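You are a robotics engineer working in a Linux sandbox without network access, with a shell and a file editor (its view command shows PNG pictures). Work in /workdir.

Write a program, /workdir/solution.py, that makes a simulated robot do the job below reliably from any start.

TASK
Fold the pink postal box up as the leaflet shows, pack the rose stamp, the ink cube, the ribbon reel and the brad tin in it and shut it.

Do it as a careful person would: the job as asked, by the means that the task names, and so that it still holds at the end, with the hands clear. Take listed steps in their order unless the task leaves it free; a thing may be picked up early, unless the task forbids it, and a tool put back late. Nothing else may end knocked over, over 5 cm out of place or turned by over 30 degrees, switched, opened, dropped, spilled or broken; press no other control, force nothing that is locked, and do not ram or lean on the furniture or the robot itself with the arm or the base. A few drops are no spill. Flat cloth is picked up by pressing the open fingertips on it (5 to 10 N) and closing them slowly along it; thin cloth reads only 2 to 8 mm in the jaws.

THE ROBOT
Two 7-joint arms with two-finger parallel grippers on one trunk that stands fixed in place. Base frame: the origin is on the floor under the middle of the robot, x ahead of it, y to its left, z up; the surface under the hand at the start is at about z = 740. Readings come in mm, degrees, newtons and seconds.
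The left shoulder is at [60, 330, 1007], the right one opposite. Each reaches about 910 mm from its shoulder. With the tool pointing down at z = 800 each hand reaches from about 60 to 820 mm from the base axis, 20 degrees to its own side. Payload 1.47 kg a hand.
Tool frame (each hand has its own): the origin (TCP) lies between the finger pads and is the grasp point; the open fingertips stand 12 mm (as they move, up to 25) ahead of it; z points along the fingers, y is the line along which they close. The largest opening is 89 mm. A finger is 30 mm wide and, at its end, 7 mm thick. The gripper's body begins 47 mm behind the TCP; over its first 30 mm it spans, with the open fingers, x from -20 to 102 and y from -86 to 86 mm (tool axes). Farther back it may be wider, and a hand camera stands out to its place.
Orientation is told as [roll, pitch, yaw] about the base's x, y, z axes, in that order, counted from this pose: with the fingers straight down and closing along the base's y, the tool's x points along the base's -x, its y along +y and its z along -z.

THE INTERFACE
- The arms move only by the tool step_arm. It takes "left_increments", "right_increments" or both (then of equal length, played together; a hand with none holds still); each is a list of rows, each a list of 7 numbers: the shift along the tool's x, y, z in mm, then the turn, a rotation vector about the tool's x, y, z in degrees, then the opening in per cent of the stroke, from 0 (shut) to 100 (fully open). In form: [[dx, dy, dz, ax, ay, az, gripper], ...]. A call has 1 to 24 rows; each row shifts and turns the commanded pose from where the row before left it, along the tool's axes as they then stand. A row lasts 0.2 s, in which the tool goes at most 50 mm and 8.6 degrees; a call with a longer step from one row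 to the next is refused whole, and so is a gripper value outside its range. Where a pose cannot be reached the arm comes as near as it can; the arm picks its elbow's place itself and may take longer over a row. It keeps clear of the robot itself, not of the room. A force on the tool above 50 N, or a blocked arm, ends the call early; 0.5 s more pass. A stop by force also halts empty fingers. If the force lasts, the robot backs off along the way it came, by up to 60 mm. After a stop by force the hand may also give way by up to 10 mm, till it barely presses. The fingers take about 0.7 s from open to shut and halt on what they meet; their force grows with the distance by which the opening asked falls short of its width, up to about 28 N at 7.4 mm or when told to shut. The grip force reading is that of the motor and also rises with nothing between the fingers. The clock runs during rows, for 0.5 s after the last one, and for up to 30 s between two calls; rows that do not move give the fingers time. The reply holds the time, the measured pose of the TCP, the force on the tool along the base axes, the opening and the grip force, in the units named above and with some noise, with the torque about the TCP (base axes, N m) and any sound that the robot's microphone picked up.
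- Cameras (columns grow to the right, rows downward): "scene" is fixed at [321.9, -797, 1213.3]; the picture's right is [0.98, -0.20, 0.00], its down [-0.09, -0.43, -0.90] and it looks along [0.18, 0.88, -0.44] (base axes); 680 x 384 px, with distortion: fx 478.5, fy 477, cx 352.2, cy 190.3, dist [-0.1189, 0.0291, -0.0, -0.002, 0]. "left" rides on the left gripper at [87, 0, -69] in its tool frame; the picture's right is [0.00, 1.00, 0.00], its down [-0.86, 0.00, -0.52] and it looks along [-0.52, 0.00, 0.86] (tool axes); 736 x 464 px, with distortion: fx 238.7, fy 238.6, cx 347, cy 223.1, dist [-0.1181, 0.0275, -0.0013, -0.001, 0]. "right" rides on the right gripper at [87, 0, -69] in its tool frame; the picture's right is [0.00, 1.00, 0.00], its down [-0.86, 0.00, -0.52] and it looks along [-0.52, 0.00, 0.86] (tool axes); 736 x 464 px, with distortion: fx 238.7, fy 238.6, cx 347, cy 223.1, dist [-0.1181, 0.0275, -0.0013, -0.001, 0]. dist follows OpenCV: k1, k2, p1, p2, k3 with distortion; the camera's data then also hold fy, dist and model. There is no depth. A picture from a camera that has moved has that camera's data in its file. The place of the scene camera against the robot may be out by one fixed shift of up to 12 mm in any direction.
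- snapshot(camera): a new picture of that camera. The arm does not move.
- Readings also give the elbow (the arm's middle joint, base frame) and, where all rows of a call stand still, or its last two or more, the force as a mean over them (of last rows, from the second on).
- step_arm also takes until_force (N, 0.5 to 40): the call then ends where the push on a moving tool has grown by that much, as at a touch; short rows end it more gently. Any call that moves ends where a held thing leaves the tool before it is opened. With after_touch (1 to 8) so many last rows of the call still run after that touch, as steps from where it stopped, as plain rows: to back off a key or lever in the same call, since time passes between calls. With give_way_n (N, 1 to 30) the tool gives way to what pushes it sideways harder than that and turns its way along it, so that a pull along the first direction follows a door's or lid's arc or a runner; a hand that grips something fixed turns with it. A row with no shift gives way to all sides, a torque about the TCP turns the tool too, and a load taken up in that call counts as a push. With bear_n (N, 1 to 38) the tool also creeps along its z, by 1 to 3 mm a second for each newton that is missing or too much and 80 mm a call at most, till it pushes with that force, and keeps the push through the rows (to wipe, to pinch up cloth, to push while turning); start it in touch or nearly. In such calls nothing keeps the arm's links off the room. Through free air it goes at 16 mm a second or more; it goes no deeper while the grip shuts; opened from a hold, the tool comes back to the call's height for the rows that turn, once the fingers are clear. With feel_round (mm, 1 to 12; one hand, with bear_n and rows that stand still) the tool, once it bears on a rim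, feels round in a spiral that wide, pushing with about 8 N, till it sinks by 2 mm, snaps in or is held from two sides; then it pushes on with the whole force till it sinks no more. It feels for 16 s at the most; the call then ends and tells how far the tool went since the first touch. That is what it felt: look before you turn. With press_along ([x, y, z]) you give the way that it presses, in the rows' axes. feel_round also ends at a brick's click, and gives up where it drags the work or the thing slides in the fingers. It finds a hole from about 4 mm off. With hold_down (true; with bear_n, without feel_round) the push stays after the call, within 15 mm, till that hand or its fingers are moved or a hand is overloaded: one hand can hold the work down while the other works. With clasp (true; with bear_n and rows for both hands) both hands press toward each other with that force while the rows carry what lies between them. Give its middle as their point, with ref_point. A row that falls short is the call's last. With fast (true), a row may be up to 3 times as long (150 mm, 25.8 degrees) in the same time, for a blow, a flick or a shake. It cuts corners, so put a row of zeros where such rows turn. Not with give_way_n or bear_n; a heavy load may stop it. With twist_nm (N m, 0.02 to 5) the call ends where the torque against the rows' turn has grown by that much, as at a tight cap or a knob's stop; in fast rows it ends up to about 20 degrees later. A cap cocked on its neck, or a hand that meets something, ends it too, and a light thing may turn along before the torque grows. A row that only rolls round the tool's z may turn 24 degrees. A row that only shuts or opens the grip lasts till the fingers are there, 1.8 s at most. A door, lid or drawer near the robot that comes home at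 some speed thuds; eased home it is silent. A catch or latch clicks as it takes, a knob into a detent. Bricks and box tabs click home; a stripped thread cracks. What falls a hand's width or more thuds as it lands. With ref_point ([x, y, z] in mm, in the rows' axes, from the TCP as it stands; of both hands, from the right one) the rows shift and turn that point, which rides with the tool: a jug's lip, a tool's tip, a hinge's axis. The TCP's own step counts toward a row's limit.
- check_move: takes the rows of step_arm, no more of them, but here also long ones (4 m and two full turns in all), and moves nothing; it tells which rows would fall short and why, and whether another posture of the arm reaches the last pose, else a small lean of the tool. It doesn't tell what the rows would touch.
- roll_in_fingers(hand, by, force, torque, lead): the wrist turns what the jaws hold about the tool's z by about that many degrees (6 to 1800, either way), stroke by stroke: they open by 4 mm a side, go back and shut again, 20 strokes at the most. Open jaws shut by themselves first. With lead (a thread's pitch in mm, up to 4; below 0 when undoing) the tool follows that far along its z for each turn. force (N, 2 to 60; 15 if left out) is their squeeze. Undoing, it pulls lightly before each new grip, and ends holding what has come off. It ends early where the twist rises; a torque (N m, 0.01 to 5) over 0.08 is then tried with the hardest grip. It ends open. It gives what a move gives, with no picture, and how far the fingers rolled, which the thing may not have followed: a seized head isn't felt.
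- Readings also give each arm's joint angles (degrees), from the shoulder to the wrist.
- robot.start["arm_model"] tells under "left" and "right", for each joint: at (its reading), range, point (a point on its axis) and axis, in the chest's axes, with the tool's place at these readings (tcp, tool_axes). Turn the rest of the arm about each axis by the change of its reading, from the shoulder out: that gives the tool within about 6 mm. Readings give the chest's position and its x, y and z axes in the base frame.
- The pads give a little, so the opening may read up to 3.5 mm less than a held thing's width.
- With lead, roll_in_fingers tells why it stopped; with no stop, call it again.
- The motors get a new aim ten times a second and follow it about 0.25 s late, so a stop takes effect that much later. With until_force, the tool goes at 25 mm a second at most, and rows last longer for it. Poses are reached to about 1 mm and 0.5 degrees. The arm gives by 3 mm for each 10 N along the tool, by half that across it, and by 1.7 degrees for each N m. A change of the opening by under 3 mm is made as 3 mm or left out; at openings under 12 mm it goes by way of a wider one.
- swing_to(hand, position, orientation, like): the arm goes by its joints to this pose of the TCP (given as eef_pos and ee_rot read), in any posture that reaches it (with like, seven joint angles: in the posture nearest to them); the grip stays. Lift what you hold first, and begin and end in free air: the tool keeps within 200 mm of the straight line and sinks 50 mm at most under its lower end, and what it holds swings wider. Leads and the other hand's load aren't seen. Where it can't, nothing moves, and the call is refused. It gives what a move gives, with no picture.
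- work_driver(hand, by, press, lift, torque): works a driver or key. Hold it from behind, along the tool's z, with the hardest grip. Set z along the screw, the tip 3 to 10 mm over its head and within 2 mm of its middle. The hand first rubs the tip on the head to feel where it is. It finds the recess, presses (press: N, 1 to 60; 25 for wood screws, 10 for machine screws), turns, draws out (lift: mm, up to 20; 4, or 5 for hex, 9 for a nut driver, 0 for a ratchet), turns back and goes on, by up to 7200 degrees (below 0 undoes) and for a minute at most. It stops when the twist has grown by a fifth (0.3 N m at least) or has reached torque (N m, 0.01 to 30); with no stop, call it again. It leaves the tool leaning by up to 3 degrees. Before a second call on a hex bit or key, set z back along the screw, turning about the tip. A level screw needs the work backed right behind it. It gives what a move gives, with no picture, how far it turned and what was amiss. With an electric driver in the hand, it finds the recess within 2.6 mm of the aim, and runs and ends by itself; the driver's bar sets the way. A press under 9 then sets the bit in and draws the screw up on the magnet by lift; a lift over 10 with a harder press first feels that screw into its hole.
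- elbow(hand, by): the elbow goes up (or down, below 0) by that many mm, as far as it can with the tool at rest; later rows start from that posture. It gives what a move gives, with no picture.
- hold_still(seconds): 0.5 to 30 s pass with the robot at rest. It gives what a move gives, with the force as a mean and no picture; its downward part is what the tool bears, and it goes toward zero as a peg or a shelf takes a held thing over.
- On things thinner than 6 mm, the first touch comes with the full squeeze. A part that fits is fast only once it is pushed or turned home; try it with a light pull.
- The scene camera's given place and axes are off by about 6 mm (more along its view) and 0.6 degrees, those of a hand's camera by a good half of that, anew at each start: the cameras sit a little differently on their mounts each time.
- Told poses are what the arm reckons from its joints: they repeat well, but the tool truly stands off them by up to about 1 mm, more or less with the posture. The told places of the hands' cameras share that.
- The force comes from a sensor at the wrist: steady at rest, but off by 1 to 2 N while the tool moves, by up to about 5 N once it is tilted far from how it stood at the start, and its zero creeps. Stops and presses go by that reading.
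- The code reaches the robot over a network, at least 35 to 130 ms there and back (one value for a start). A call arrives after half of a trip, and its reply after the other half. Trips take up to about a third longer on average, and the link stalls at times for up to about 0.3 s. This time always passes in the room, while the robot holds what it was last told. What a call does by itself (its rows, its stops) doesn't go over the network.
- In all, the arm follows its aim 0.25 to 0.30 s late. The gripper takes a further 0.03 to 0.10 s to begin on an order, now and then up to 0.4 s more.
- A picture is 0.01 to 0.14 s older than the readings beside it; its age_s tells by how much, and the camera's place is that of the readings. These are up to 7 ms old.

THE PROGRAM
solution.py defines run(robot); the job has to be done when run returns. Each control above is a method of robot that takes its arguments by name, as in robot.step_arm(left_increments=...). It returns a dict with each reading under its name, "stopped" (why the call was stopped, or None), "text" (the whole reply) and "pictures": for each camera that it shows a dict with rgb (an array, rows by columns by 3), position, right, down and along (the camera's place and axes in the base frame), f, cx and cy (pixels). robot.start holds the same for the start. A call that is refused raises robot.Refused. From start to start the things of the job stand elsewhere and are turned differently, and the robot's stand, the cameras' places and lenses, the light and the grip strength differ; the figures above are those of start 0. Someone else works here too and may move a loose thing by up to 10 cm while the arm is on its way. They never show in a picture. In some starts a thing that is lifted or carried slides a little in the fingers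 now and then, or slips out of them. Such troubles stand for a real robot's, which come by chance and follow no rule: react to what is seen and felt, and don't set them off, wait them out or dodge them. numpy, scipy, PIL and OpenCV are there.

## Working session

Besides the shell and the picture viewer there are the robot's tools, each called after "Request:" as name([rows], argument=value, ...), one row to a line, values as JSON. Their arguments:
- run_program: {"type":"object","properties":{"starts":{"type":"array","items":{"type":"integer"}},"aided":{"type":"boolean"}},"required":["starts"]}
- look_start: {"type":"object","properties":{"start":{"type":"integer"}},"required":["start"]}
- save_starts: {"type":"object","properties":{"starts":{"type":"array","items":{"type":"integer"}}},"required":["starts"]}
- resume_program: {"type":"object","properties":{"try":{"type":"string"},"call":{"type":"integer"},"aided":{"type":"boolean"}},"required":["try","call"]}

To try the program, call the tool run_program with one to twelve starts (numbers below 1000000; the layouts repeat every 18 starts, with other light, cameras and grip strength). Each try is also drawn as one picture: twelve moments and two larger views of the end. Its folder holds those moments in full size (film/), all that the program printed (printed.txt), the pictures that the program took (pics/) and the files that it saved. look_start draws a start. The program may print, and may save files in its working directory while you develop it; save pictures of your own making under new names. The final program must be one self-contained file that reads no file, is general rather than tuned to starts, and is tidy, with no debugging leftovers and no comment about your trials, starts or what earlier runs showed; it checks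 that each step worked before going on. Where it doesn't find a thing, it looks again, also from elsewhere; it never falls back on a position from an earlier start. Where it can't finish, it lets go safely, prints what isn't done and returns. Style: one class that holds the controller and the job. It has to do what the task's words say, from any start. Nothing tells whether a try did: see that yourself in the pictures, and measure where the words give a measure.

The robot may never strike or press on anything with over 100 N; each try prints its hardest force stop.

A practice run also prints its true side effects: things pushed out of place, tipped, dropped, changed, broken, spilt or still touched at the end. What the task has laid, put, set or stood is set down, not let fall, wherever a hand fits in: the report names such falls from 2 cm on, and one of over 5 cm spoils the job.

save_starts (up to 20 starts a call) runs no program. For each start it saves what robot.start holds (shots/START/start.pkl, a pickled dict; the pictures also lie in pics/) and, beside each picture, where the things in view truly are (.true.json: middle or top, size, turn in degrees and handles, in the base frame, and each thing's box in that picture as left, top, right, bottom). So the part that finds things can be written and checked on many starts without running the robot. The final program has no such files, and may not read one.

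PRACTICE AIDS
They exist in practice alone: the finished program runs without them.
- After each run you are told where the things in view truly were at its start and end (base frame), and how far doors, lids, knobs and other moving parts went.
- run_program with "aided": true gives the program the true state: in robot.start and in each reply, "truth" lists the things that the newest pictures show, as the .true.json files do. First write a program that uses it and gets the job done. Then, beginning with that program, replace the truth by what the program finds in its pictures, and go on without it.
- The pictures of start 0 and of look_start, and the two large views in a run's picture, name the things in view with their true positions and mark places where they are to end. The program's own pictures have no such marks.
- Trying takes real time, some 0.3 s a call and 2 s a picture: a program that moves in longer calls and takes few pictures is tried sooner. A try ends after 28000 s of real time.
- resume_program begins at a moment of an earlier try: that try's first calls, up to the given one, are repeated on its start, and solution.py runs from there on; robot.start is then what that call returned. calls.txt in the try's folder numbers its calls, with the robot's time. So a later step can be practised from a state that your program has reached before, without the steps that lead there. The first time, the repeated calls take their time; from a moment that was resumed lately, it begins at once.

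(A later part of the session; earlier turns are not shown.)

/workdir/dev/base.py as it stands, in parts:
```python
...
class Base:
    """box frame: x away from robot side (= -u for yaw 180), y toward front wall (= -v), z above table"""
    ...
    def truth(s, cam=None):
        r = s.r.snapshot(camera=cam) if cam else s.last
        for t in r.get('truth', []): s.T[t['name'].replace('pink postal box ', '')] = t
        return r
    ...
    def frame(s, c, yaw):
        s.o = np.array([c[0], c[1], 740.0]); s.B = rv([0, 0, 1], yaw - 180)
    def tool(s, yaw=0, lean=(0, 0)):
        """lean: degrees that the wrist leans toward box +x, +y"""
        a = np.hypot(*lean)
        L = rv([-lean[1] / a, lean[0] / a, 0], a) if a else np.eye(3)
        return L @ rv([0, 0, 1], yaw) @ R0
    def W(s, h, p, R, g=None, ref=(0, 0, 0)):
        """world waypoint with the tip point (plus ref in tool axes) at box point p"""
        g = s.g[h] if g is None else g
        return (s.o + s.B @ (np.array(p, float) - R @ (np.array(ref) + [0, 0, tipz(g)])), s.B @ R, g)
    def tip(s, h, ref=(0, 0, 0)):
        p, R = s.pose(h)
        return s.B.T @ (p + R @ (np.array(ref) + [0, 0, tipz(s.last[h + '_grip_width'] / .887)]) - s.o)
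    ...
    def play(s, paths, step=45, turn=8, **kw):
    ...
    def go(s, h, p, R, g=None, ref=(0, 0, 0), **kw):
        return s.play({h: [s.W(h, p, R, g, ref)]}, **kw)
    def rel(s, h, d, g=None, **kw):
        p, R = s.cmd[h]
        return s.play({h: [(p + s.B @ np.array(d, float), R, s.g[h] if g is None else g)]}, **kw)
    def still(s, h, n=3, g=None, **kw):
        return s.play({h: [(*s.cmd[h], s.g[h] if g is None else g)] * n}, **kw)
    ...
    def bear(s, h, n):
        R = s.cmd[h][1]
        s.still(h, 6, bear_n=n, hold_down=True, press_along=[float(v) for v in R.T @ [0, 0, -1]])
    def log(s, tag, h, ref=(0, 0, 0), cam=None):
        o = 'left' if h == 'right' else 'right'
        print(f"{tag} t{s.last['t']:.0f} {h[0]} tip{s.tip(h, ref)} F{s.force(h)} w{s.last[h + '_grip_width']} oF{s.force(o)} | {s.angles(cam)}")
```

Request:
run_program(starts=[0], aided=true)

```text
start 0: the program ran to its end; ended at 77 s after 41 calls; force stops 0; side effects: kit box is still touched; picture: runs/006_start0/film.png
truly, at the start (base frame, mm): pink postal box middle [439.0, -4.0, 741.0], turned -164.0 degrees; rose stamp middle [595.0, 272.0, 750.0], turned 115.0 degrees; pink postal box inside top [440.0, -6.0, 743.0], turned -164.0 degrees; ink cube middle [636.0, 68.0, 750.0], turned -111.0 degrees; ribbon reel middle [673.0, -29.0, 750.0], turned 141.0 degrees; brad tin middle [655.0, -295.0, 750.0], turned -135.0 degrees; pink postal box back wall middle [469.0, -107.0, 741.0], turned to -0.0 degrees (shut 90.0, open 0.0); pink postal box right back ear middle [366.0, -137.0, 741.0], turned to 0.0 degrees (shut 90.0, open 0.0); pink postal box lid middle [498.0, -205.0, 741.0], turned to 0.0 degrees (shut 90.0, open 0.0); pink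 postal box right lid wing middle [406.0, -235.0, 741.0], turned to 0.0 degrees (shut 90.0, open 0.0); pink postal box inner wall middle [393.0, 154.0, 741.0], turned to -0.0 degrees (shut 90.0, open 0.0); pink postal box left back ear middle [572.0, -77.0, 741.0], turned to 0.0 degrees (shut 90.0, open 0.0); pink postal box right side middle [336.0, -34.0, 741.0], turned to -0.0 degrees (shut 90.0, open 0.0); pink postal box wall top middle [401.0, 126.0, 741.0], turned to -0.0 degrees (shut 90.0, open 0.0); pink postal box left front ear middle [511.0, 129.0, 741.0], turned to -0.0 degrees (shut 90.0, open 0.0); pink postal box left lid wing middle [592.0, -181.0, 741.0], turned to 0.0 degrees (shut 90.0, open 0.0)
truly, at the end (base frame, mm): pink postal box middle [440.0, -4.0, 741.0], turned -164.0 degrees; rose stamp middle [595.0, 272.0, 750.0], turned 115.0 degrees; pink postal box inside top [441.0, -5.0, 743.0], turned -164.0 degrees; ink cube middle [636.0, 68.0, 750.0], turned -111.0 degrees; ribbon reel middle [673.0, -29.0, 750.0], turned 141.0 degrees; brad tin middle [655.0, -295.0, 750.0], turned -135.0 degrees; pink postal box back wall middle [470.0, -107.0, 741.0], turned to 0.1 degrees (shut 90.0, open 0.0); pink postal box right side middle [337.0, -34.0, 742.0], turned to 1.3 degrees (shut 90.0, open 0.0); pink postal box right front ear middle [307.0, 70.0, 742.0], turned to -0.0 degrees (shut 90.0, open 0.0); pink postal box left back ear middle [573.0, -76.0, 742.0], turned to 0.1 degrees (shut 90.0, open 0.0); pink postal box right back ear middle [367.0, -136.0, 742.0], turned to 0.0 degrees (shut 90.0, open 0.0); pink postal box left side middle [543.0, 26.0, 742.0], turned to 0.1 degrees (shut 90.0, open 0.0); pink postal box lid middle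 [499.0, -205.0, 742.0], turned to -0.1 degrees (shut 90.0, open 0.0); pink postal box left lid wing middle [592.0, -181.0, 742.0], turned to -0.0 degrees (shut 90.0, open 0.0); pink postal box right lid wing middle [407.0, -235.0, 742.0], turned to 0.0 degrees (shut 90.0, open 0.0); pink postal box front wall middle [410.0, 99.0, 742.0], turned to -0.0 degrees (shut 90.0, open 0.0)
truly, parts that move: pink postal box back wall turns from 90 (shut) to 0 (open) degrees: -0 at the start, -0 to 0.1 on the way, 0.1 at the end; pink postal box right back ear turns from 90 (shut) to 0 (open) degrees: 0 at the start, 0 to 0.1 on the way, 0 at the end; pink postal box lid turns from 90 (shut) to 0 (open) degrees: 0 at the start, -0.1 to 0 on the way, -0.1 at the end; pink postal box right lid wing turns from 90 (shut) to 0 (open) degrees: 0 at the start, 0 to 0 on the way, 0 at the end; pink postal box inner wall turns from 90 (shut) to 0 (open) degrees: -0 at the start, -0 to -0 on the way, -0 at the end; pink postal box left back ear turns from 90 (shut) to 0 (open) degrees: 0 at the start, 0 to 0.1 on the way, 0.1 at the end; pink postal box right side turns from 90 (shut) to 0 (open) degrees: -0 at the start, -0 to 1.7 on the way, 1.3 at the end; pink postal box wall top turns from 90 (shut) to 0 (open) degrees: -0 at the start, -0 to -0 on the way, -0 at the end
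ress t14 l tip[-131.6   29.5    0.9] F[-0.8  0.3  0.6] w0.0 oF[-2.3 -0.6 15. ] |  box [440.0, -4.0, 741.0] -164.0 t0
lift t16 l tip[-131.2   29.2    3.9] F[-2.4  0.2 -0.1] w0.0 oF[-2.1 -0.2 14.8] | rs=2 box [440.0, -4.0, 741.0] -164.0 t0
lift t17 l tip[-130.1   29.4    6.9] F[-0.1  0.1  0. ] w0.0 oF[-1.9 -0.4 14.6] | rs=1 box [440.0, -4.0, 741.0] -164.0 t0
lift t18 l tip[-129.2   30.1   11.6] F[-0.1  0.6  0.4] w0.0 oF[-2.1 -0.3 14.9] | rs=1 box [440.0, -4.0, 741.0] -164.0 t0
lift t19 l tip[-126.9   30.6   14.9] F[0.  0.1 0.3] w0.0 oF[-1.9 -0.4 14.8] | rs=1 box [440.0, -4.0, 741.0] -164.0 t0
lift t20 l tip[-123.4   29.4   18.7] F[0.1 0.1 0.6] w0.0 oF[-2.  -0.4 14.6] | rs=1 box [440.0, -4.0, 741.0] -164.0 t0
lift t22 l tip[-114.8   29.8   21.3] F[-0.2 -0.   0.1] w0.0 oF[-2.  -0.3 14.5] | rs=1 box [440.0, -4.0, 741.0] -164.0 t0
lift t24 l tip[-104.9   30.    23.6] F[0. 0. 0.] w0.0 oF[-1.8 -0.1 14.9] | rs=1 box [440.0, -4.0, 741.0] -164.0 t0
lift t26 l tip[-94.5  29.6  27.7] F[0.2 0.4 0.2] w0.0 oF[-2.  -0.3 14.6] | rs=1 box [440.0, -4.0, 741.0] -164.0 t0
lift t27 l tip[-84.4  29.8  30.5] F[-0.2  0.1 -0.2] w0.0 oF[-1.7 -0.2 14.6] | rs=1 box [440.0, -4.0, 741.0] -164.0 t0
push t29 l tip[-82.7  29.8  29.5] F[0.2 0.2 0. ] w0.0 oF[-1.8 -0.2 14.5] | rs=1 box [440.0, -4.0, 741.0] -164.0 t0
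  free t32 l tip[-134.6   30.1   30. ] F[0.2 0.5 0.1] w0.0 oF[-1.7 -0.2 14.4] | rs=1 box [440.0, -4.0, 741.0] -164.0 t0
push t37 l tip[-75.   29.9  29.7] F[-0.3 -0.   0.1] w0.0 oF[-1.5 -0.1 14.5] | rs=1 box [440.0, -4.0, 741.0] -164.0 t0
  free t40 l tip[-135.1   29.9   30.3] F[-0.1  0.4  0.4] w0.0 oF[-1.6 -0.4 14.5] | rs=1 box [440.0, -4.0, 741.0] -164.0 t0
push t45 l tip[-64.6  30.2  29.9] F[0.  0.1 0.4] w0.0 oF[-1.5 -0.4 14.6] | rs=1 box [440.0, -4.0, 741.0] -164.0 t0
  free t48 l tip[-135.1   30.4   30. ] F[-0.   0.3  0.1] w0.0 oF[-1.4 -0.1 14.5] | rs=1 box [440.0, -4.0, 741.0] -164.0 t0
push t53 l tip[-55.  30.  30.] F[-0.3  0.3  0.3] w0.0 oF[-1.2  0.1 14.7] | rs=1 box [440.0, -4.0, 741.0] -164.0 t0
  free t57 l tip[-135.4   30.1   29.4] F[-0.1 -0.3  0.2] w0.0 oF[-1.5 -0.1 14.5] | rs=1 box [440.0, -4.0, 741.0] -164.0 t0
push t63 l tip[-46.1  30.1  29.6] F[-0.3  0.4  0.2] w0.0 oF[-1.1 -0.1 14.4] | rs=1 box [440.0, -4.0, 741.0] -164.0 t0
  free t66 l tip[-136.2   29.8   30.1] F[-0.4  0.1  0.5] w0.0 oF[-2.1 -1.2 15. ] | rs=1 box [440.0, -4.0, 741.0] -164.0 t0
later t77 l tip[-136.3   29.9   30.1] F[-0.3  0.2  0.4] w0.0 oF[-1.7 -1.  14.9] | rs=1 box [440.0, -4.0, 741.0] -164.0 t0
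```

```bash
cd /workdir; head -16 runs/006_start0/printed.txt | cut -c1-250
```

```text
touch t5 r tip[  0.1 -54.8   5.8] F[-0.  -0.1  1. ] w0.0 oF[0.2 0.1 0.1] |  box [439.0, -4.0, 741.0] -164.0 t0
bear t7 r tip[  0.1 -54.5   5. ] F[-2.8 -0.4 13.3] w0.0 oF[0.3 0.2 0.2] |  box [439.0, -4.0, 741.0] -164.0 t0
t_finger_force: 22.7
right_joint angles: [128.2, -66.0, -112.5, 128.9, -38.0, 32.0, -159.9]
right_elbow: [268.9, -517.0, 1108.0]
right joints allow a turn about the tool's z of: [360.0, -30.0]
chest position: [-0.3, -0.1, 1006.9]
chest axes: [[1.0, 0.0, 0.0003], [0.0, 1.0, 0.0], [-0.0003, 0.0, 1.0]]
touch t10 l tip[-140.4   29.3   -0.2] F[-0.1  0.2  0.4] w0.0 oF[-3.6 -0.8 15.3] |  box [439.0, -4.0, 741.0] -164.0 t0
up t11 l tip[-140.4   30.     0.8] F[-0.1  0.4  0.2] w0.0 oF[-3.2 -1.3 15. ] |  box [439.0, -4.0, 741.0] -164.0 t0
edge t14 l tip[-131.7   29.9    0.8] F[-0.1  0.   0.3] w0.0 oF[-2.4 -0.4 14.8] |  box [440.0, -4.0, 741.0] -164.0 t0
press t14 l tip[-131.6   29.5    0.9] F[-0.8  0.3  0.6] w0.0 oF[-2.3 -0.6 15. ] |  box [440.0, -4.0, 741.0] -164.0 t0
lift t16 l tip[-131.2   29.2    3.9] F[-2.4  0.2 -0.1] w0.0 oF[-2.1 -0.2 14.8] | rs=2 box [440.0, -4.0, 741.0] -164.0 t0
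lift t17 l tip[-130.1   29.4    6.9] F[-0.1  0.1  0. ] w0.0 oF[-1.9 -0.4 14.6] | rs=1 box [440.0, -4.0, 741.0] -164.0 t0
lift t18 l tip[-129.2   30.1   11.6] F[-0.1  0.6  0.4] w0.0 oF[-2.1 -0.3 14.9] | rs=1 box [440.0, -4.0, 741.0] -164.0 t0
lift t19 l tip[-126.9   30.6   14.9] F[0.  0.1 0.3] w0.0 oF[-1.9 -0.4 14.8] | rs=1 box [440.0, -4.0, 741.0] -164.0 t0
```

```bash
cd /workdir; cat dev/base.py > solution.py; cat >> solution.py <<'EOF'
def run(robot):
    b = Base(robot); b.truth()
    b.frame([439,-4],196.3)
    L,R='left','right'
    Rh=b.tool(0,(0,-40))
    b.play({R:[b.W(R,[0,-55,60],Rh,0)],L:[b.W(L,[-160,30,120],b.tool(),0)]})
    b.go(R,[0,-55,15],Rh)
    b.rel(R,[0,0,-20],step=2,until_force=3)
    b.bear(R,25); b.log('bear',R)
    for name,Rt,g,ref,x in [('side',b.tool(),0,(-15,0,0),-140),('pad',b.tool(90,(-6,0)),60,(0,26.6,0),-140)]:
        b.go(L,[x,30,70],Rt,g,ref=ref)
        b.go(L,[x,30,10],Rt,g,ref=ref)
        b.rel(L,[0,0,-20],step=2,until_force=2); b.log(name+' touch',L,ref)
        b.rel(L,[0,0,0.5]); b.log('up',L,ref)
        b.rel(L,[12,0,0],step=1,until_force=3); b.log('edge',L,ref)
        b.rel(L,[1.5,0,0]); b.still(L); b.log('press',L,ref)
        for d in [(0.1,0,1),(0.1,0,1),(0.1,0,1),(0.1,0,1),(0.2,0,2),(0.3,0,2),(0.6,0,3),(0.8,0,3)]:
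            b.rel(L,d,step=.5); b.still(L,2); b.log('lift',L,ref)
        b.rel(L,[-8,0,0]); b.rel(L,[0,0,60]); b.log('off',L,ref)
        if b.T['right side']['now']>4:
            b.go(L,[-120,30,40],b.tool(),0); b.go(L,[-120,30,4],b.tool(),step=3);b.go(L,[-120,30,70],b.tool()); b.log('flat',L)
EOF
```

```text
(no output)
```

Request:
run_program(starts=[0], aided=true)

```text
start 0: the program ran to its end; ended at 72 s after 54 calls; force stops 0; side effects: kit box is still touched; picture: runs/007_start0/film.png
truly, at the start (base frame, mm): pink postal box middle [439.0, -4.0, 741.0], turned -164.0 degrees; rose stamp middle [595.0, 272.0, 750.0], turned 115.0 degrees; pink postal box inside top [440.0, -6.0, 743.0], turned -164.0 degrees; ink cube middle [636.0, 68.0, 750.0], turned -111.0 degrees; ribbon reel middle [673.0, -29.0, 750.0], turned 141.0 degrees; brad tin middle [655.0, -295.0, 750.0], turned -135.0 degrees; pink postal box back wall middle [469.0, -107.0, 741.0], turned to -0.0 degrees (shut 90.0, open 0.0); pink postal box right back ear middle [366.0, -137.0, 741.0], turned to 0.0 degrees (shut 90.0, open 0.0); pink postal box lid middle [498.0, -205.0, 741.0], turned to 0.0 degrees (shut 90.0, open 0.0); pink postal box right lid wing middle [406.0, -235.0, 741.0], turned to 0.0 degrees (shut 90.0, open 0.0); pink postal box inner wall middle [393.0, 154.0, 741.0], turned to -0.0 degrees (shut 90.0, open 0.0); pink postal box left back ear middle [572.0, -77.0, 741.0], turned to 0.0 degrees (shut 90.0, open 0.0); pink postal box right side middle [336.0, -34.0, 741.0], turned to -0.0 degrees (shut 90.0, open 0.0); pink postal box wall top middle [401.0, 126.0, 741.0], turned to -0.0 degrees (shut 90.0, open 0.0); pink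 postal box left front ear middle [511.0, 129.0, 741.0], turned to -0.0 degrees (shut 90.0, open 0.0); pink postal box left lid wing middle [592.0, -181.0, 741.0], turned to 0.0 degrees (shut 90.0, open 0.0)
truly, at the end (base frame, mm): pink postal box middle [442.0, -2.0, 741.0], turned -164.0 degrees; rose stamp middle [595.0, 272.0, 750.0], turned 115.0 degrees; pink postal box inside top [443.0, -4.0, 743.0], turned -164.0 degrees; ink cube middle [636.0, 68.0, 750.0], turned -111.0 degrees; ribbon reel middle [673.0, -29.0, 750.0], turned 141.0 degrees; brad tin middle [655.0, -295.0, 750.0], turned -135.0 degrees; pink postal box back wall middle [472.0, -106.0, 741.0], turned to 0.1 degrees (shut 90.0, open 0.0); pink postal box right side middle [339.0, -32.0, 742.0], turned to 0.6 degrees (shut 90.0, open 0.0); pink postal box left back ear middle [574.0, -76.0, 742.0], turned to 0.1 degrees (shut 90.0, open 0.0); pink postal box right back ear middle [369.0, -134.0, 742.0], turned to 0.1 degrees (shut 90.0, open 0.0); pink postal box right front ear middle [310.0, 72.0, 742.0], turned to -0.0 degrees (shut 90.0, open 0.0); pink postal box left side middle [546.0, 27.0, 742.0], turned to 0.1 degrees (shut 90.0, open 0.0); pink postal box lid middle [499.0, -204.0, 742.0], turned to -0.1 degrees (shut 90.0, open 0.0); pink postal box front wall middle [413.0, 101.0, 742.0], turned to -0.0 degrees (shut 90.0, open 0.0); pink postal box left lid wing middle [593.0, -181.0, 742.0], turned to -0.0 degrees (shut 90.0, open 0.0); pink postal box right lid wing middle [407.0, -233.0, 742.0], turned to -0.0 degrees (shut 90.0, open 0.0)
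truly, parts that move: pink postal box back wall turns from 90 (shut) to 0 (open) degrees: -0 at the start, -0 to 0.2 on the way, 0.1 at the end; pink postal box right back ear turns from 90 (shut) to 0 (open) degrees: 0 at the start, 0 to 0.1 on the way, 0.1 at the end; pink postal box lid turns from 90 (shut) to 0 (open) degrees: 0 at the start, -0.1 to 0 on the way, -0.1 at the end; pink postal box right lid wing turns from 90 (shut) to 0 (open) degrees: 0 at the start, 0 to 0 on the way, -0 at the end; pink postal box inner wall turns from 90 (shut) to 0 (open) degrees: -0 at the start, -0 to -0 on the way, -0 at the end; pink postal box left back ear turns from 90 (shut) to 0 (open) degrees: 0 at the start, 0 to 0.1 on the way, 0.1 at the end; pink postal box right side turns from 90 (shut) to 0 (open) degrees: -0 at the start, -0 to 6.9 on the way, 0.6 at the end; pink postal box wall top turns from 90 (shut) to 0 (open) degrees: -0 at the start, -0 to -0 on the way, -0 at the end
2. ] F[-1.5  0.6 -0.2] w0.0 oF[-4.7 -2.8 25.5] | rs=2 box [440.0, -3.0, 741.0] -164.0 t0
lift t23 l tip[-130.3   29.4    3.1] F[-1.8 -0.1  0.2] w0.0 oF[-4.3 -2.6 25.3] | rs=2 box [441.0, -3.0, 741.0] -164.0 t0
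lift t25 l tip[-130.2   29.4    3.1] F[-1.2  0.   0.2] w0.0 oF[-4.4 -2.5 25.4] | rs=2 box [441.0, -3.0, 741.0] -164.0 t0
lift t28 l tip[-130.5   29.6    5.6] F[-0.2 -0.2  0.5] w0.0 oF[-4.3 -2.1 25.2] | rs=2 box [441.0, -3.0, 741.0] -164.0 t0
lift t30 l tip[-130.    29.6    7.5] F[0.  0.1 0. ] w0.0 oF[-4.  -2.2 24.9] | rs=2 box [441.0, -3.0, 741.0] -164.0 t0
lift t34 l tip[-129.    30.    10.4] F[0.3 0.3 0.1] w0.0 oF[-4.  -2.2 25. ] | rs=2 box [441.0, -3.0, 741.0] -164.0 t0
lift t37 l tip[-128.1   29.3   13.7] F[-0.5  0.1 -0.1] w0.0 oF[-3.7 -2.1 25. ] | rs=2 box [441.0, -3.0, 741.0] -164.0 t0
off t38 l tip[-136.4   29.9   72.9] F[0.1 0.2 0.1] w0.0 oF[-3.9 -2.3 25.3] | rs=2 box [441.0, -3.0, 741.0] -164.0 t0
pad touch t44 l tip[-140.6   29.7    0.7] F[-0.   0.6  0.9] w53.3 oF[-3.3 -1.7 24.8] | rs=2 box [441.0, -3.0, 741.0] -164.0 t0
up t45 l tip[-140.5   29.7    0.7] F[-0.1  0.5  0.5] w53.3 oF[-3.2 -1.8 24.9] | rs=2 box [441.0, -3.0, 741.0] -164.0 t0
edge t48 l tip[-129.5   29.8    1. ] F[-3.1  0.5  0.1] w53.6 oF[-3.1 -1.8 24.6] | rs=1 box [441.0, -3.0, 741.0] -164.0 t0
press t50 l tip[-129.1   30.     0.8] F[-4.9  1.1  0.4] w53.9 oF[-2.6 -1.2 24.5] | rs=1 box [441.0, -3.0, 741.0] -164.0 t0
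lift t52 l tip[-128.6   30.3    1.1] F[-5.1  1.  -0.4] w53.9 oF[-1.9 -1.2 24.3] | rs=1 box [442.0, -3.0, 741.0] -164.0 t0
lift t54 l tip[-128.3   30.4    2.2] F[-4.1 -0.1 -0.9] w53.6 oF[-1.1 -0.6 24.3] | rs=2 box [442.0, -3.0, 741.0] -164.0 t0
lift t57 l tip[-128.2   30.6    2.6] F[-3.7  0.7 -1. ] w53.6 oF[-1.3 -0.6 24.2] | rs=3 box [442.0, -3.0, 741.0] -164.0 t0
lift t59 l tip[-127.3   30.6    4. ] F[-4.4  0.3 -0.7] w53.9 oF[-1.  -0.5 24.1] | rs=4 box [442.0, -2.0, 741.0] -164.0 t0
lift t61 l tip[-127.2   30.7    5.6] F[-3.8  1.4 -1.4] w53.6 oF[-0.7 -0.2 23.8] | rs=6 box [442.0, -2.0, 741.0] -164.0 t0
lift t64 l tip[-127.    30.4    7.5] F[-4.   1.7 -1.6] w53.6 oF[-0.6 -0.3 23.8] | rs=7 box [442.0, -2.0, 741.0] -164.0 t0
lift t67 l tip[-124.7   30.3   11.2] F[-0.5  0.7  0.1] w53.3 oF[-0.8 -0.6 23.8] |  box [442.0, -2.0, 741.0] -164.0 t0
lift t70 l tip[-123.7   29.6   14.5] F[-0.3  0.4  0.4] w53.3 oF[-0.5 -0.5 23.7] |  box [442.0, -2.0, 741.0] -164.0 t0
off t72 l tip[-131.2   29.9   74.6] F[0.  0.4 0.3] w53.3 oF[-0.8 -0.6 23.9] |  box [442.0, -2.0, 741.0] -164.0 t0
```

```bash
cd /workdir; head -12 runs/007_start0/printed.txt | cut -c1-250
```

```text
bear t7 r tip[  0.2 -54.5   4.8] F[-6.4 -2.7 24.3] w0.0 oF[0.3 0.2 0.2] |  box [439.0, -4.0, 741.0] -164.0 t0
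side touch t11 l tip[-140.9   29.9   -0.1] F[ 0.1 -0.   0.3] w0.0 oF[-6.  -2.6 24. ] |  box [439.0, -4.0, 741.0] -164.0 t0
up t12 l tip[-140.9   29.9    0. ] F[0.  0.1 0.3] w0.0 oF[-5.8 -2.5 24. ] |  box [439.0, -4.0, 741.0] -164.0 t0
edge t14 l tip[-131.9   30.     0.8] F[0.2 0.2 0. ] w0.0 oF[-5.5 -2.1 24. ] |  box [440.0, -4.0, 741.0] -164.0 t0
press t16 l tip[-131.3   29.8   -0.1] F[-2.8  0.5  1. ] w0.0 oF[-4.8 -1.8 23.7] |  box [440.0, -4.0, 741.0] -164.0 t0
lift t19 l tip[-131.1   30.1    1.2] F[-2.4  1.2  0.1] w0.0 oF[-4.3 -1.6 23.2] | rs=1 box [440.0, -4.0, 741.0] -164.0 t0
lift t21 l tip[-130.7   29.9    2. ] F[-1.5  0.6 -0.2] w0.0 oF[-4.7 -2.8 25.5] | rs=2 box [440.0, -3.0, 741.0] -164.0 t0
lift t23 l tip[-130.3   29.4    3.1] F[-1.8 -0.1  0.2] w0.0 oF[-4.3 -2.6 25.3] | rs=2 box [441.0, -3.0, 741.0] -164.0 t0
lift t25 l tip[-130.2   29.4    3.1] F[-1.2  0.   0.2] w0.0 oF[-4.4 -2.5 25.4] | rs=2 box [441.0, -3.0, 741.0] -164.0 t0
lift t28 l tip[-130.5   29.6    5.6] F[-0.2 -0.2  0.5] w0.0 oF[-4.3 -2.1 25.2] | rs=2 box [441.0, -3.0, 741.0] -164.0 t0
lift t30 l tip[-130.    29.6    7.5] F[0.  0.1 0. ] w0.0 oF[-4.  -2.2 24.9] | rs=2 box [441.0, -3.0, 741.0] -164.0 t0
lift t34 l tip[-129.    30.    10.4] F[0.3 0.3 0.1] w0.0 oF[-4.  -2.2 25. ] | rs=2 box [441.0, -3.0, 741.0] -164.0 t0
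```

```bash
cd /workdir; cat dev/base.py > solution.py; cat >> solution.py <<'EOF'
def run(robot):
    b = Base(robot); b.truth()
    b.frame([439,-4],196.3)
    L,R='left','right'
    Rh=b.tool(0,(0,-40))
    Rt,g,ref=b.tool(90,(-4,0)),60,(0,26.6,0)
    b.play({R:[b.W(R,[0,-55,60],Rh,0),b.W(R,[0,-55,14],Rh,0)],L:[b.W(L,[-138,30,90],Rt,g,ref),b.W(L,[-138,30,8],Rt,g,ref)]})
    b.rel(R,[0,0,-20],step=3,until_force=3)
    b.bear(R,28); b.log('bear',R)
    b.rel(L,[0,0,-20],step=3,until_force=2); b.log(' touch',L,ref)
    b.rel(L,[0,0,0.3]);
    b.rel(L,[12,0,0],step=2,until_force=3); b.log('edge',L,ref)
    e=b.tip(L,ref); 
    def arc(a): 
        r=51-3*min(1,(a+1)/1)
        return [e[0]+51-r*np.cos(np.radians(a)),30,e[2]+r*np.sin(np.radians(a))]
    a0=0
    for a1 in [0,8,16,28,40,55]:
        b.play({L:[b.W(L,arc(a),Rt,g,ref) for a in np.linspace(a0,a1,4)[1:]]}); b.log(f'arc{a1}',L,ref); a0=a1
    b.rel(L,[-12,0,12]); b.log('off',L,ref)
    b.rel(L,[-20,0,30]);
    if b.T['right side']['now']<15: return
    Rt=b.tool(0); ref=(-15,0,0)
    b.go(L,[-145,30,80],Rt,0,ref)
    b.go(L,[-145,30,12],Rt,0,ref)
    b.go(L,[-110,30,12],Rt,0,ref,step=10); b.log('push',L,ref)
    z=35
    for x in [-83,-70,-58,-45,-30]:
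        b.go(L,[x,30,z if x<-50 else 25],Rt,ref=ref,step=10); b.still(L); b.log('push',L,ref)
        b.go(L,[x-35,30,z],Rt,ref=ref,step=15); b.log('  free',L,ref)
    b.last=robot.hold_still(seconds=5); b.log('later',L,ref,cam='scene')
EOF
```

```text
(no output)
```

Request:
run_program(starts=[0], aided=true)

```text
start 0: the program ran to its end; ended at 20 s after 14 calls; force stops 0; side effects: kit box is still touched; picture: runs/008_start0/film.png
truly, at the start (base frame, mm): pink postal box middle [439.0, -4.0, 741.0], turned -164.0 degrees; rose stamp middle [595.0, 272.0, 750.0], turned 115.0 degrees; pink postal box inside top [440.0, -6.0, 743.0], turned -164.0 degrees; ink cube middle [636.0, 68.0, 750.0], turned -111.0 degrees; ribbon reel middle [673.0, -29.0, 750.0], turned 141.0 degrees; brad tin middle [655.0, -295.0, 750.0], turned -135.0 degrees; pink postal box back wall middle [469.0, -107.0, 741.0], turned to -0.0 degrees (shut 90.0, open 0.0); pink postal box right back ear middle [366.0, -137.0, 741.0], turned to 0.0 degrees (shut 90.0, open 0.0); pink postal box lid middle [498.0, -205.0, 741.0], turned to 0.0 degrees (shut 90.0, open 0.0); pink postal box right lid wing middle [406.0, -235.0, 741.0], turned to 0.0 degrees (shut 90.0, open 0.0); pink postal box inner wall middle [393.0, 154.0, 741.0], turned to -0.0 degrees (shut 90.0, open 0.0); pink postal box left back ear middle [572.0, -77.0, 741.0], turned to 0.0 degrees (shut 90.0, open 0.0); pink postal box right side middle [336.0, -34.0, 741.0], turned to -0.0 degrees (shut 90.0, open 0.0); pink postal box wall top middle [401.0, 126.0, 741.0], turned to -0.0 degrees (shut 90.0, open 0.0); pink postal box left front ear middle [511.0, 129.0, 741.0], turned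 to -0.0 degrees (shut 90.0, open 0.0); pink postal box left lid wing middle [592.0, -181.0, 741.0], turned to 0.0 degrees (shut 90.0, open 0.0)
truly, at the end (base frame, mm): pink postal box middle [441.0, -3.0, 741.0], turned -164.0 degrees; rose stamp middle [595.0, 272.0, 750.0], turned 115.0 degrees; pink postal box inside top [441.0, -4.0, 743.0], turned -164.0 degrees; ink cube middle [636.0, 68.0, 750.0], turned -111.0 degrees; ribbon reel middle [673.0, -29.0, 750.0], turned 141.0 degrees; brad tin middle [655.0, -295.0, 750.0], turned -135.0 degrees; pink postal box back wall middle [471.0, -106.0, 742.0], turned to 0.3 degrees (shut 90.0, open 0.0); pink postal box right side middle [338.0, -33.0, 742.0], turned to 1.0 degrees (shut 90.0, open 0.0); pink postal box left back ear middle [573.0, -75.0, 742.0], turned to 0.1 degrees (shut 90.0, open 0.0); pink postal box right back ear middle [368.0, -135.0, 742.0], turned to 0.1 degrees (shut 90.0, open 0.0); pink postal box left side middle [544.0, 27.0, 742.0], turned to 0.1 degrees (shut 90.0, open 0.0); pink postal box right front ear middle [308.0, 71.0, 742.0], turned to -0.0 degrees (shut 90.0, open 0.0); pink postal box lid middle [499.0, -204.0, 742.0], turned to -0.3 degrees (shut 90.0, open 0.0); pink postal box left lid wing middle [593.0, -180.0, 742.0], turned to -0.0 degrees (shut 90.0, open 0.0); pink postal box right lid wing middle [407.0, -234.0, 742.0], turned to -0.0 degrees (shut 90.0, open 0.0); pink postal box front wall middle [411.0, 100.0, 742.0], turned to -0.0 degrees (shut 90.0, open 0.0)
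truly, parts that move: pink postal box back wall turns from 90 (shut) to 0 (open) degrees: -0 at the start, -0 to 0.3 on the way, 0.3 at the end; pink postal box right back ear turns from 90 (shut) to 0 (open) degrees: 0 at the start, 0 to 0.1 on the way, 0.1 at the end; pink postal box lid turns from 90 (shut) to 0 (open) degrees: 0 at the start, -0.3 to 0 on the way, -0.3 at the end; pink postal box right lid wing turns from 90 (shut) to 0 (open) degrees: 0 at the start, 0 to 0 on the way, -0 at the end; pink postal box inner wall turns from 90 (shut) to 0 (open) degrees: -0 at the start, -0 to -0 on the way, -0 at the end; pink postal box left back ear turns from 90 (shut) to 0 (open) degrees: 0 at the start, 0 to 0.1 on the way, 0.1 at the end; pink postal box right side turns from 90 (shut) to 0 (open) degrees: -0 at the start, -0 to 5.9 on the way, 1 at the end; pink postal box wall top turns from 90 (shut) to 0 (open) degrees: -0 at the start, -0 to -0 on the way, -0 at the end
bear t7 r tip[  0.7 -54.5   4.8] F[-7.6 -3.8 28.2] w0.0 oF[ 0.1 -0.2  0. ] |  box [439.0, -4.0, 741.0] -164.0 t0
 touch t9 l tip[-139.3   29.5    0.7] F[-0.1  0.   0.5] w52.7 oF[-7.5 -3.2 27.8] |  box [440.0, -4.0, 741.0] -164.0 t0
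edge t11 l tip[-130.6   30.3    0.9] F[-0.4  0.5  0. ] w52.7 oF[-5.5 -2.5 27.3] |  box [440.0, -3.0, 741.0] -164.0 t0
arc0 t13 l tip[-130.3   30.1    1. ] F[-3.3  0.5  1. ] w53.6 oF[-5.4 -2.3 27.3] |  box [441.0, -3.0, 741.0] -164.0 t0
arc8 t14 l tip[-129.5   30.4    6.4] F[-2.7  0.1 -1.3] w53.3 oF[-4.8 -2.1 27. ] | rs=6 box [441.0, -3.0, 741.0] -164.0 t0
arc16 t15 l tip[-126.7   29.8   13.6] F[-0.2 -0.1 -0.2] w52.7 oF[-4.7 -2.1 26.9] | rs=1 box [441.0, -3.0, 741.0] -164.0 t0
arc28 t16 l tip[-122.1   29.4   23.5] F[-0.1 -0.2  0.3] w52.7 oF[-4.6 -1.9 26.4] | rs=1 box [441.0, -3.0, 741.0] -164.0 t0
arc40 t18 l tip[-116.5   30.2   31.2] F[-0.4  0.2  0. ] w52.7 oF[-4.7 -1.5 26.7] | rs=1 box [441.0, -3.0, 741.0] -164.0 t0
arc55 t19 l tip[-107.7   30.    39.9] F[-0.4 -0.2  0.1] w52.7 oF[-4.6 -1.8 26.7] | rs=1 box [441.0, -3.0, 741.0] -164.0 t0
off t20 l tip[-119.9   30.2   51.8] F[0.3 0.  0.2] w52.7 oF[-4.4 -2.1 27. ] | rs=1 box [441.0, -3.0, 741.0] -164.0 t0
```

```bash
cd /workdir; head -5 runs/008_start0/printed.txt | cut -c1-250
```

```text
bear t7 r tip[  0.7 -54.5   4.8] F[-7.6 -3.8 28.2] w0.0 oF[ 0.1 -0.2  0. ] |  box [439.0, -4.0, 741.0] -164.0 t0
 touch t9 l tip[-139.3   29.5    0.7] F[-0.1  0.   0.5] w52.7 oF[-7.5 -3.2 27.8] |  box [440.0, -4.0, 741.0] -164.0 t0
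edge t11 l tip[-130.6   30.3    0.9] F[-0.4  0.5  0. ] w52.7 oF[-5.5 -2.5 27.3] |  box [440.0, -3.0, 741.0] -164.0 t0
arc0 t13 l tip[-130.3   30.1    1. ] F[-3.3  0.5  1. ] w53.6 oF[-5.4 -2.3 27.3] |  box [441.0, -3.0, 741.0] -164.0 t0
arc8 t14 l tip[-129.5   30.4    6.4] F[-2.7  0.1 -1.3] w53.3 oF[-4.8 -2.1 27. ] | rs=6 box [441.0, -3.0, 741.0] -164.0 t0
```

```bash
cd /workdir; cat dev/base.py > solution.py; cat >> solution.py <<'EOF'
def run(robot):
    b = Base(robot); b.truth()
    b.frame([439,-4],196.3)
    L,R='left','right'
    Rh=b.tool(0,(0,-40))
    Rt,g,ref=b.tool(90,(-4,0)),60,(0,26.6,0)
    b.play({R:[b.W(R,[0,-55,60],Rh,0),b.W(R,[0,-55,14],Rh,0)],L:[b.W(L,[-136,30,90],Rt,g,ref),b.W(L,[-136,30,8],Rt,g,ref)]})
    b.rel(R,[0,0,-20],step=3,until_force=3)
    b.bear(R,28); b.log('bear',R)
    b.rel(L,[0,0,-20],step=3,until_force=2); b.log(' touch',L,ref)
    pa=[float(v) for v in Rt.T@[1,0,0]]
    b.still(L,5,bear_n=10,press_along=pa); b.log('edge',L,ref)
    a0=0
    def arc(a): return 51*np.array([1-np.cos(np.radians(a)),0,np.sin(np.radians(a))])
    for a1 in [12,25,45]:
        p,Rw=b.cmd[L]
        b.play({L:[(p+b.B@(arc(a)-arc(a0)),Rw,g) for a in np.r_[a0,a0,a0,np.linspace(a0,a1,6)[1:]]]},bear_n=10,press_along=pa); b.log(f'arc{a1}',L,ref); a0=a1
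    print(b.last['text'][-500:])
    b.rel(L,[-12,0,12]); b.log('off',L,ref)
    b.rel(L,[-20,0,30]);
    if b.T['right side']['now']<15: return
    Rt=b.tool(0); ref=(-15,0,0)
    b.go(L,[-145,30,80],Rt,0,ref)
    b.go(L,[-145,30,12],Rt,0,ref)
    b.go(L,[-110,30,12],Rt,0,ref,step=10); b.log('push',L,ref)
    z=35
    for x in [-83,-70,-58,-45,-30]:
        b.go(L,[x,30,z if x<-50 else 25],Rt,ref=ref,step=10); b.still(L); b.log('push',L,ref)
        b.go(L,[x-35,30,z],Rt,ref=ref,step=15); b.log('  free',L,ref)
    b.last=robot.hold_still(seconds=5); b.log('later',L,ref,cam='scene')
EOF
```

```text
(no output)
```

Request:
run_program(starts=[0], aided=true)

```text
start 0: the program ran to its end; ended at 19 s after 10 calls; force stops 0; side effects: kit box is still touched; picture: runs/009_start0/film.png
truly, at the start (base frame, mm): pink postal box middle [439.0, -4.0, 741.0], turned -164.0 degrees; rose stamp middle [595.0, 272.0, 750.0], turned 115.0 degrees; pink postal box inside top [440.0, -6.0, 743.0], turned -164.0 degrees; ink cube middle [636.0, 68.0, 750.0], turned -111.0 degrees; ribbon reel middle [673.0, -29.0, 750.0], turned 141.0 degrees; brad tin middle [655.0, -295.0, 750.0], turned -135.0 degrees; pink postal box back wall middle [469.0, -107.0, 741.0], turned to -0.0 degrees (shut 90.0, open 0.0); pink postal box right back ear middle [366.0, -137.0, 741.0], turned to 0.0 degrees (shut 90.0, open 0.0); pink postal box lid middle [498.0, -205.0, 741.0], turned to 0.0 degrees (shut 90.0, open 0.0); pink postal box right lid wing middle [406.0, -235.0, 741.0], turned to 0.0 degrees (shut 90.0, open 0.0); pink postal box inner wall middle [393.0, 154.0, 741.0], turned to -0.0 degrees (shut 90.0, open 0.0); pink postal box left back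 ear middle [572.0, -77.0, 741.0], turned to 0.0 degrees (shut 90.0, open 0.0); pink postal box right side middle [336.0, -34.0, 741.0], turned to -0.0 degrees (shut 90.0, open 0.0); pink postal box wall top middle [401.0, 126.0, 741.0], turned to -0.0 degrees (shut 90.0, open 0.0); pink postal box left front ear middle [511.0, 129.0, 741.0], turned to -0.0 degrees (shut 90.0, open 0.0); pink postal box left lid wing middle [592.0, -181.0, 741.0], turned to 0.0 degrees (shut 90.0, open 0.0)
truly, at the end (base frame, mm): pink postal box middle [446.0, -2.0, 741.0], turned -165.0 degrees; rose stamp middle [595.0, 272.0, 750.0], turned 115.0 degrees; pink postal box inside top [447.0, -3.0, 743.0], turned -165.0 degrees; ink cube middle [636.0, 68.0, 750.0], turned -111.0 degrees; ribbon reel middle [673.0, -29.0, 750.0], turned 141.0 degrees; brad tin middle [655.0, -295.0, 750.0], turned -135.0 degrees; pink postal box back wall middle [474.0, -105.0, 742.0], turned to 0.3 degrees (shut 90.0, open 0.0); pink postal box right side middle [343.0, -29.0, 745.0], turned to 7.0 degrees (shut 90.0, open 0.0); pink postal box right back ear middle [371.0, -132.0, 745.0], turned to 0.1 degrees (shut 90.0, open 0.0); pink postal box left back ear middle [577.0, -77.0, 742.0], turned to 0.1 degrees (shut 90.0, open 0.0); pink postal box right front ear middle [315.0, 74.0, 745.0], turned to 0.0 degrees (shut 90.0, open 0.0); pink postal box left side middle [550.0, 26.0, 742.0], turned to 0.1 degrees (shut 90.0, open 0.0); pink postal box lid middle [500.0, -204.0, 742.0], turned to -0.3 degrees (shut 90.0, open 0.0); pink postal box front wall middle [418.0, 102.0, 742.0], turned to -0.0 degrees (shut 90.0, open 0.0); pink postal box right lid wing middle [408.0, -232.0, 742.0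], turned to -0.0 degrees (shut 90.0, open 0.0); pink postal box left lid wing middle [594.0, -182.0, 742.0], turned to -0.0 degrees (shut 90.0, open 0.0)
truly, parts that move: pink postal box back wall turns from 90 (shut) to 0 (open) degrees: -0 at the start, -0 to 0.3 on the way, 0.3 at the end; pink postal box right back ear turns from 90 (shut) to 0 (open) degrees: 0 at the start, 0 to 0.1 on the way, 0.1 at the end; pink postal box lid turns from 90 (shut) to 0 (open) degrees: 0 at the start, -0.3 to 0 on the way, -0.3 at the end; pink postal box right lid wing turns from 90 (shut) to 0 (open) degrees: 0 at the start, 0 to 0 on the way, -0 at the end; pink postal box inner wall turns from 90 (shut) to 0 (open) degrees: -0 at the start, -0 to -0 on the way, 0 at the end; pink postal box left back ear turns from 90 (shut) to 0 (open) degrees: 0 at the start, 0 to 0.1 on the way, 0.1 at the end; pink postal box right side turns from 90 (shut) to 0 (open) degrees: -0 at the start, -0 to 22 on the way, 7 at the end; pink postal box wall top turns from 90 (shut) to 0 (open) degrees: -0 at the start, -0 to -0 on the way, 0 at the end
bear t7 r tip[  0.5 -54.5   4.8] F[-8.  -3.8 28.3] w0.0 oF[-0.2 -0.3 -0.1] |  box [439.0, -4.0, 741.0] -164.0 t0
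 touch t9 l tip[-137.5   29.4    0.7] F[-0.1 -0.1  0.3] w52.7 oF[-7.3 -3.6 28.4] |  box [440.0, -4.0, 741.0] -164.0 t0
edge t10 l tip[-128.1   31.4    0.4] F[-7.1  1.3  2.2] w54.2 oF[-3.4 -1.7 26.5] |  box [442.0, -3.0, 741.0] -164.0 t0
arc12 t12 l tip[-124.1   32.7    8.6] F[-8.4  2.5 -1.6] w54.2 oF[-0.8 -1.7 27.4] | rs=10 box [444.0, -2.0, 741.0] -165.0 t0
arc25 t15 l tip[-119.6   33.2   19.3] F[-9.5  2.8 -0.6] w54.2 oF[ 1.3 -1.  26.8] | rs=22 box [446.0, -2.0, 741.0] -165.0 t0
arc45 t17 l tip[-99.8  30.9  36.4] F[-0.1 -0.1  0. ] w52.7 oF[ 1.3 -0.9 26.8] | rs=7 box [446.0, -2.0, 741.0] -165.0 t0
ht_eef_pos: [464.0, -69.9, 763.5]
right_ee_rot: [40.3, -0.9, 16.1]
right_wrist_force: [1.5, -0.5, 26.8]
right_still pressing with: 28
right_moment: [0.09, 0.0, -0.08]
right_grip_width: 0.0
right_finger_force: 22.9
right_joint angles: [128.7, -66.2, -112.8, 128.3, -38.2, 31.4, -160.0]
right_elbow: [271.0, -514.9, 1107.0]
left joints allow a turn about the tool's z of: [160.0, -240.0]
chest position: [-0.3, -0.0, 1007.0]
chest axes: [[1.0, 0.0, 0.0004], [0.0, 1.0, -0.0001], [-0.0004, 0.0001, 1.0]]
off t18 l tip[-111.9   31.3   48.4] F[0.2 0.7 0.3] w52.7 oF[ 1.3 -1.  26.8] | rs=7 box [446.0, -2.0, 741.0] -165.0 t0
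```

```bash
cd /workdir; head -7 runs/009_start0/printed.txt | cut -c1-250
```

```text
bear t7 r tip[  0.5 -54.5   4.8] F[-8.  -3.8 28.3] w0.0 oF[-0.2 -0.3 -0.1] |  box [439.0, -4.0, 741.0] -164.0 t0
 touch t9 l tip[-137.5   29.4    0.7] F[-0.1 -0.1  0.3] w52.7 oF[-7.3 -3.6 28.4] |  box [440.0, -4.0, 741.0] -164.0 t0
edge t10 l tip[-128.1   31.4    0.4] F[-7.1  1.3  2.2] w54.2 oF[-3.4 -1.7 26.5] |  box [442.0, -3.0, 741.0] -164.0 t0
arc12 t12 l tip[-124.1   32.7    8.6] F[-8.4  2.5 -1.6] w54.2 oF[-0.8 -1.7 27.4] | rs=10 box [444.0, -2.0, 741.0] -165.0 t0
arc25 t15 l tip[-119.6   33.2   19.3] F[-9.5  2.8 -0.6] w54.2 oF[ 1.3 -1.  26.8] | rs=22 box [446.0, -2.0, 741.0] -165.0 t0
arc45 t17 l tip[-99.8  30.9  36.4] F[-0.1 -0.1  0. ] w52.7 oF[ 1.3 -0.9 26.8] | rs=7 box [446.0, -2.0, 741.0] -165.0 t0
ht_eef_pos: [464.0, -69.9, 763.5]
```

```bash
cd /workdir; python3 - <<'EOF'
s=open('solution.py').read()
a=s.index("    b.still(L,5,bear_n=10"); z=s.index("    b.rel(L,[-12,0,12])")
s=s[:a]+"""    def arc(a): return 51*np.array([1-np.cos(np.radians(a)),0,np.sin(np.radians(a))])
    p,Rw=b.cmd[L]
    b.play({L:[(p+b.B@arc(a),Rw,g) for a in [0,0,0,0,0,0,3,7,12,18,24,30,36]]},bear_n=9,press_along=pa); b.log(f'arc',L,ref)
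"""+s[z:]
s=s.replace("<15: return","<8: return").replace("b.go(L,[-145,30,12],Rt,0,ref)","b.go(L,[-145,30,4],Rt,0,ref)").replace("b.go(L,[-110,30,12],Rt,0,ref,step=10)","b.go(L,[-126,30,4],Rt,0,ref,step=10); b.go(L,[-108,30,30],Rt,0,ref,step=6)")
s=s.replace("[-83,-70,-58,-45,-30]","[-80,-68,-58,-48,-35]")
open('solution.py','w').write(s)
EOF
```

```text
(no output)
```

Request:
run_program(starts=[0], aided=true)

```text
start 0: the program ran to its end; ended at 14 s after 7 calls; force stops 0; side effects: kit box is still touched; picture: runs/010_start0/film.png
truly, at the start (base frame, mm): pink postal box middle [439.0, -4.0, 741.0], turned -164.0 degrees; rose stamp middle [595.0, 272.0, 750.0], turned 115.0 degrees; pink postal box inside top [440.0, -6.0, 743.0], turned -164.0 degrees; ink cube middle [636.0, 68.0, 750.0], turned -111.0 degrees; ribbon reel middle [673.0, -29.0, 750.0], turned 141.0 degrees; brad tin middle [655.0, -295.0, 750.0], turned -135.0 degrees; pink postal box back wall middle [469.0, -107.0, 741.0], turned to -0.0 degrees (shut 90.0, open 0.0); pink postal box right back ear middle [366.0, -137.0, 741.0], turned to 0.0 degrees (shut 90.0, open 0.0); pink postal box lid middle [498.0, -205.0, 741.0], turned to 0.0 degrees (shut 90.0, open 0.0); pink postal box right lid wing middle [406.0, -235.0, 741.0], turned to 0.0 degrees (shut 90.0, open 0.0); pink postal box inner wall middle [393.0, 154.0, 741.0], turned to -0.0 degrees (shut 90.0, open 0.0); pink postal box left back ear middle [572.0, -77.0, 741.0], turned to 0.0 degrees (shut 90.0, open 0.0); pink postal box right side middle [336.0, -34.0, 741.0], turned to -0.0 degrees (shut 90.0, open 0.0); pink postal box wall top middle [401.0, 126.0, 741.0], turned to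 -0.0 degrees (shut 90.0, open 0.0); pink postal box left front ear middle [511.0, 129.0, 741.0], turned to -0.0 degrees (shut 90.0, open 0.0); pink postal box left lid wing middle [592.0, -181.0, 741.0], turned to 0.0 degrees (shut 90.0, open 0.0)
truly, at the end (base frame, mm): pink postal box middle [444.0, -2.0, 741.0], turned -165.0 degrees; rose stamp middle [595.0, 272.0, 750.0], turned 115.0 degrees; pink postal box inside top [444.0, -4.0, 743.0], turned -165.0 degrees; ink cube middle [636.0, 68.0, 750.0], turned -111.0 degrees; ribbon reel middle [673.0, -29.0, 750.0], turned 141.0 degrees; brad tin middle [655.0, -295.0, 750.0], turned -135.0 degrees; pink postal box back wall middle [472.0, -105.0, 742.0], turned to 0.3 degrees (shut 90.0, open 0.0); pink postal box right side middle [340.0, -31.0, 741.0], turned to 0.1 degrees (shut 90.0, open 0.0); pink postal box right back ear middle [369.0, -133.0, 742.0], turned to 0.1 degrees (shut 90.0, open 0.0); pink postal box left back ear middle [575.0, -76.0, 742.0], turned to 0.1 degrees (shut 90.0, open 0.0); pink postal box right front ear middle [312.0, 73.0, 742.0], turned to 0.0 degrees (shut 90.0, open 0.0); pink postal box left side middle [547.0, 27.0, 742.0], turned to 0.1 degrees (shut 90.0, open 0.0); pink postal box lid middle [499.0, -204.0, 742.0], turned to -0.3 degrees (shut 90.0, open 0.0); pink postal box right lid wing middle [407.0, -233.0, 742.0], turned to -0.0 degrees (shut 90.0, open 0.0); pink postal box left lid wing middle [593.0, -181.0, 742.0], turned to -0.0 degrees (shut 90.0, open 0.0); pink postal box front wall middle [415.0, 101.0, 742.0], turned to -0.0 degrees (shut 90.0, open 0.0)
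truly, parts that move: pink postal box back wall turns from 90 (shut) to 0 (open) degrees: -0 at the start, -0 to 0.3 on the way, 0.3 at the end; pink postal box right back ear turns from 90 (shut) to 0 (open) degrees: 0 at the start, 0 to 0.1 on the way, 0.1 at the end; pink postal box lid turns from 90 (shut) to 0 (open) degrees: 0 at the start, -0.3 to 0 on the way, -0.3 at the end; pink postal box right lid wing turns from 90 (shut) to 0 (open) degrees: 0 at the start, 0 to 0 on the way, -0 at the end; pink postal box inner wall turns from 90 (shut) to 0 (open) degrees: -0 at the start, -0 to -0 on the way, -0 at the end; pink postal box left back ear turns from 90 (shut) to 0 (open) degrees: 0 at the start, 0 to 0.1 on the way, 0.1 at the end; pink postal box right side turns from 90 (shut) to 0 (open) degrees: -0 at the start, -0 to 0.1 on the way, 0.1 at the end; pink postal box wall top turns from 90 (shut) to 0 (open) degrees: -0 at the start, -0 to -0 on the way, -0 at the end
bear t7 r tip[  0.5 -54.5   4.8] F[-8.  -3.8 28.3] w0.0 oF[-0.2 -0.3 -0.1] |  box [439.0, -4.0, 741.0] -164.0 t0
 touch t9 l tip[-137.5   29.4    0.7] F[-0.1 -0.1  0.3] w52.7 oF[-7.3 -3.6 28.4] |  box [440.0, -4.0, 741.0] -164.0 t0
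arc t12 l tip[-109.3   30.2   30.3] F[-0.1  0.3  0.2] w52.7 oF[-2.6 -2.4 28.5] |  box [444.0, -2.0, 741.0] -165.0 t0
off t13 l tip[-121.4   29.8   42.3] F[-0.2 -0.   0.4] w52.7 oF[-2.3 -2.  28.2] |  box [444.0, -2.0, 741.0] -165.0 t0
```

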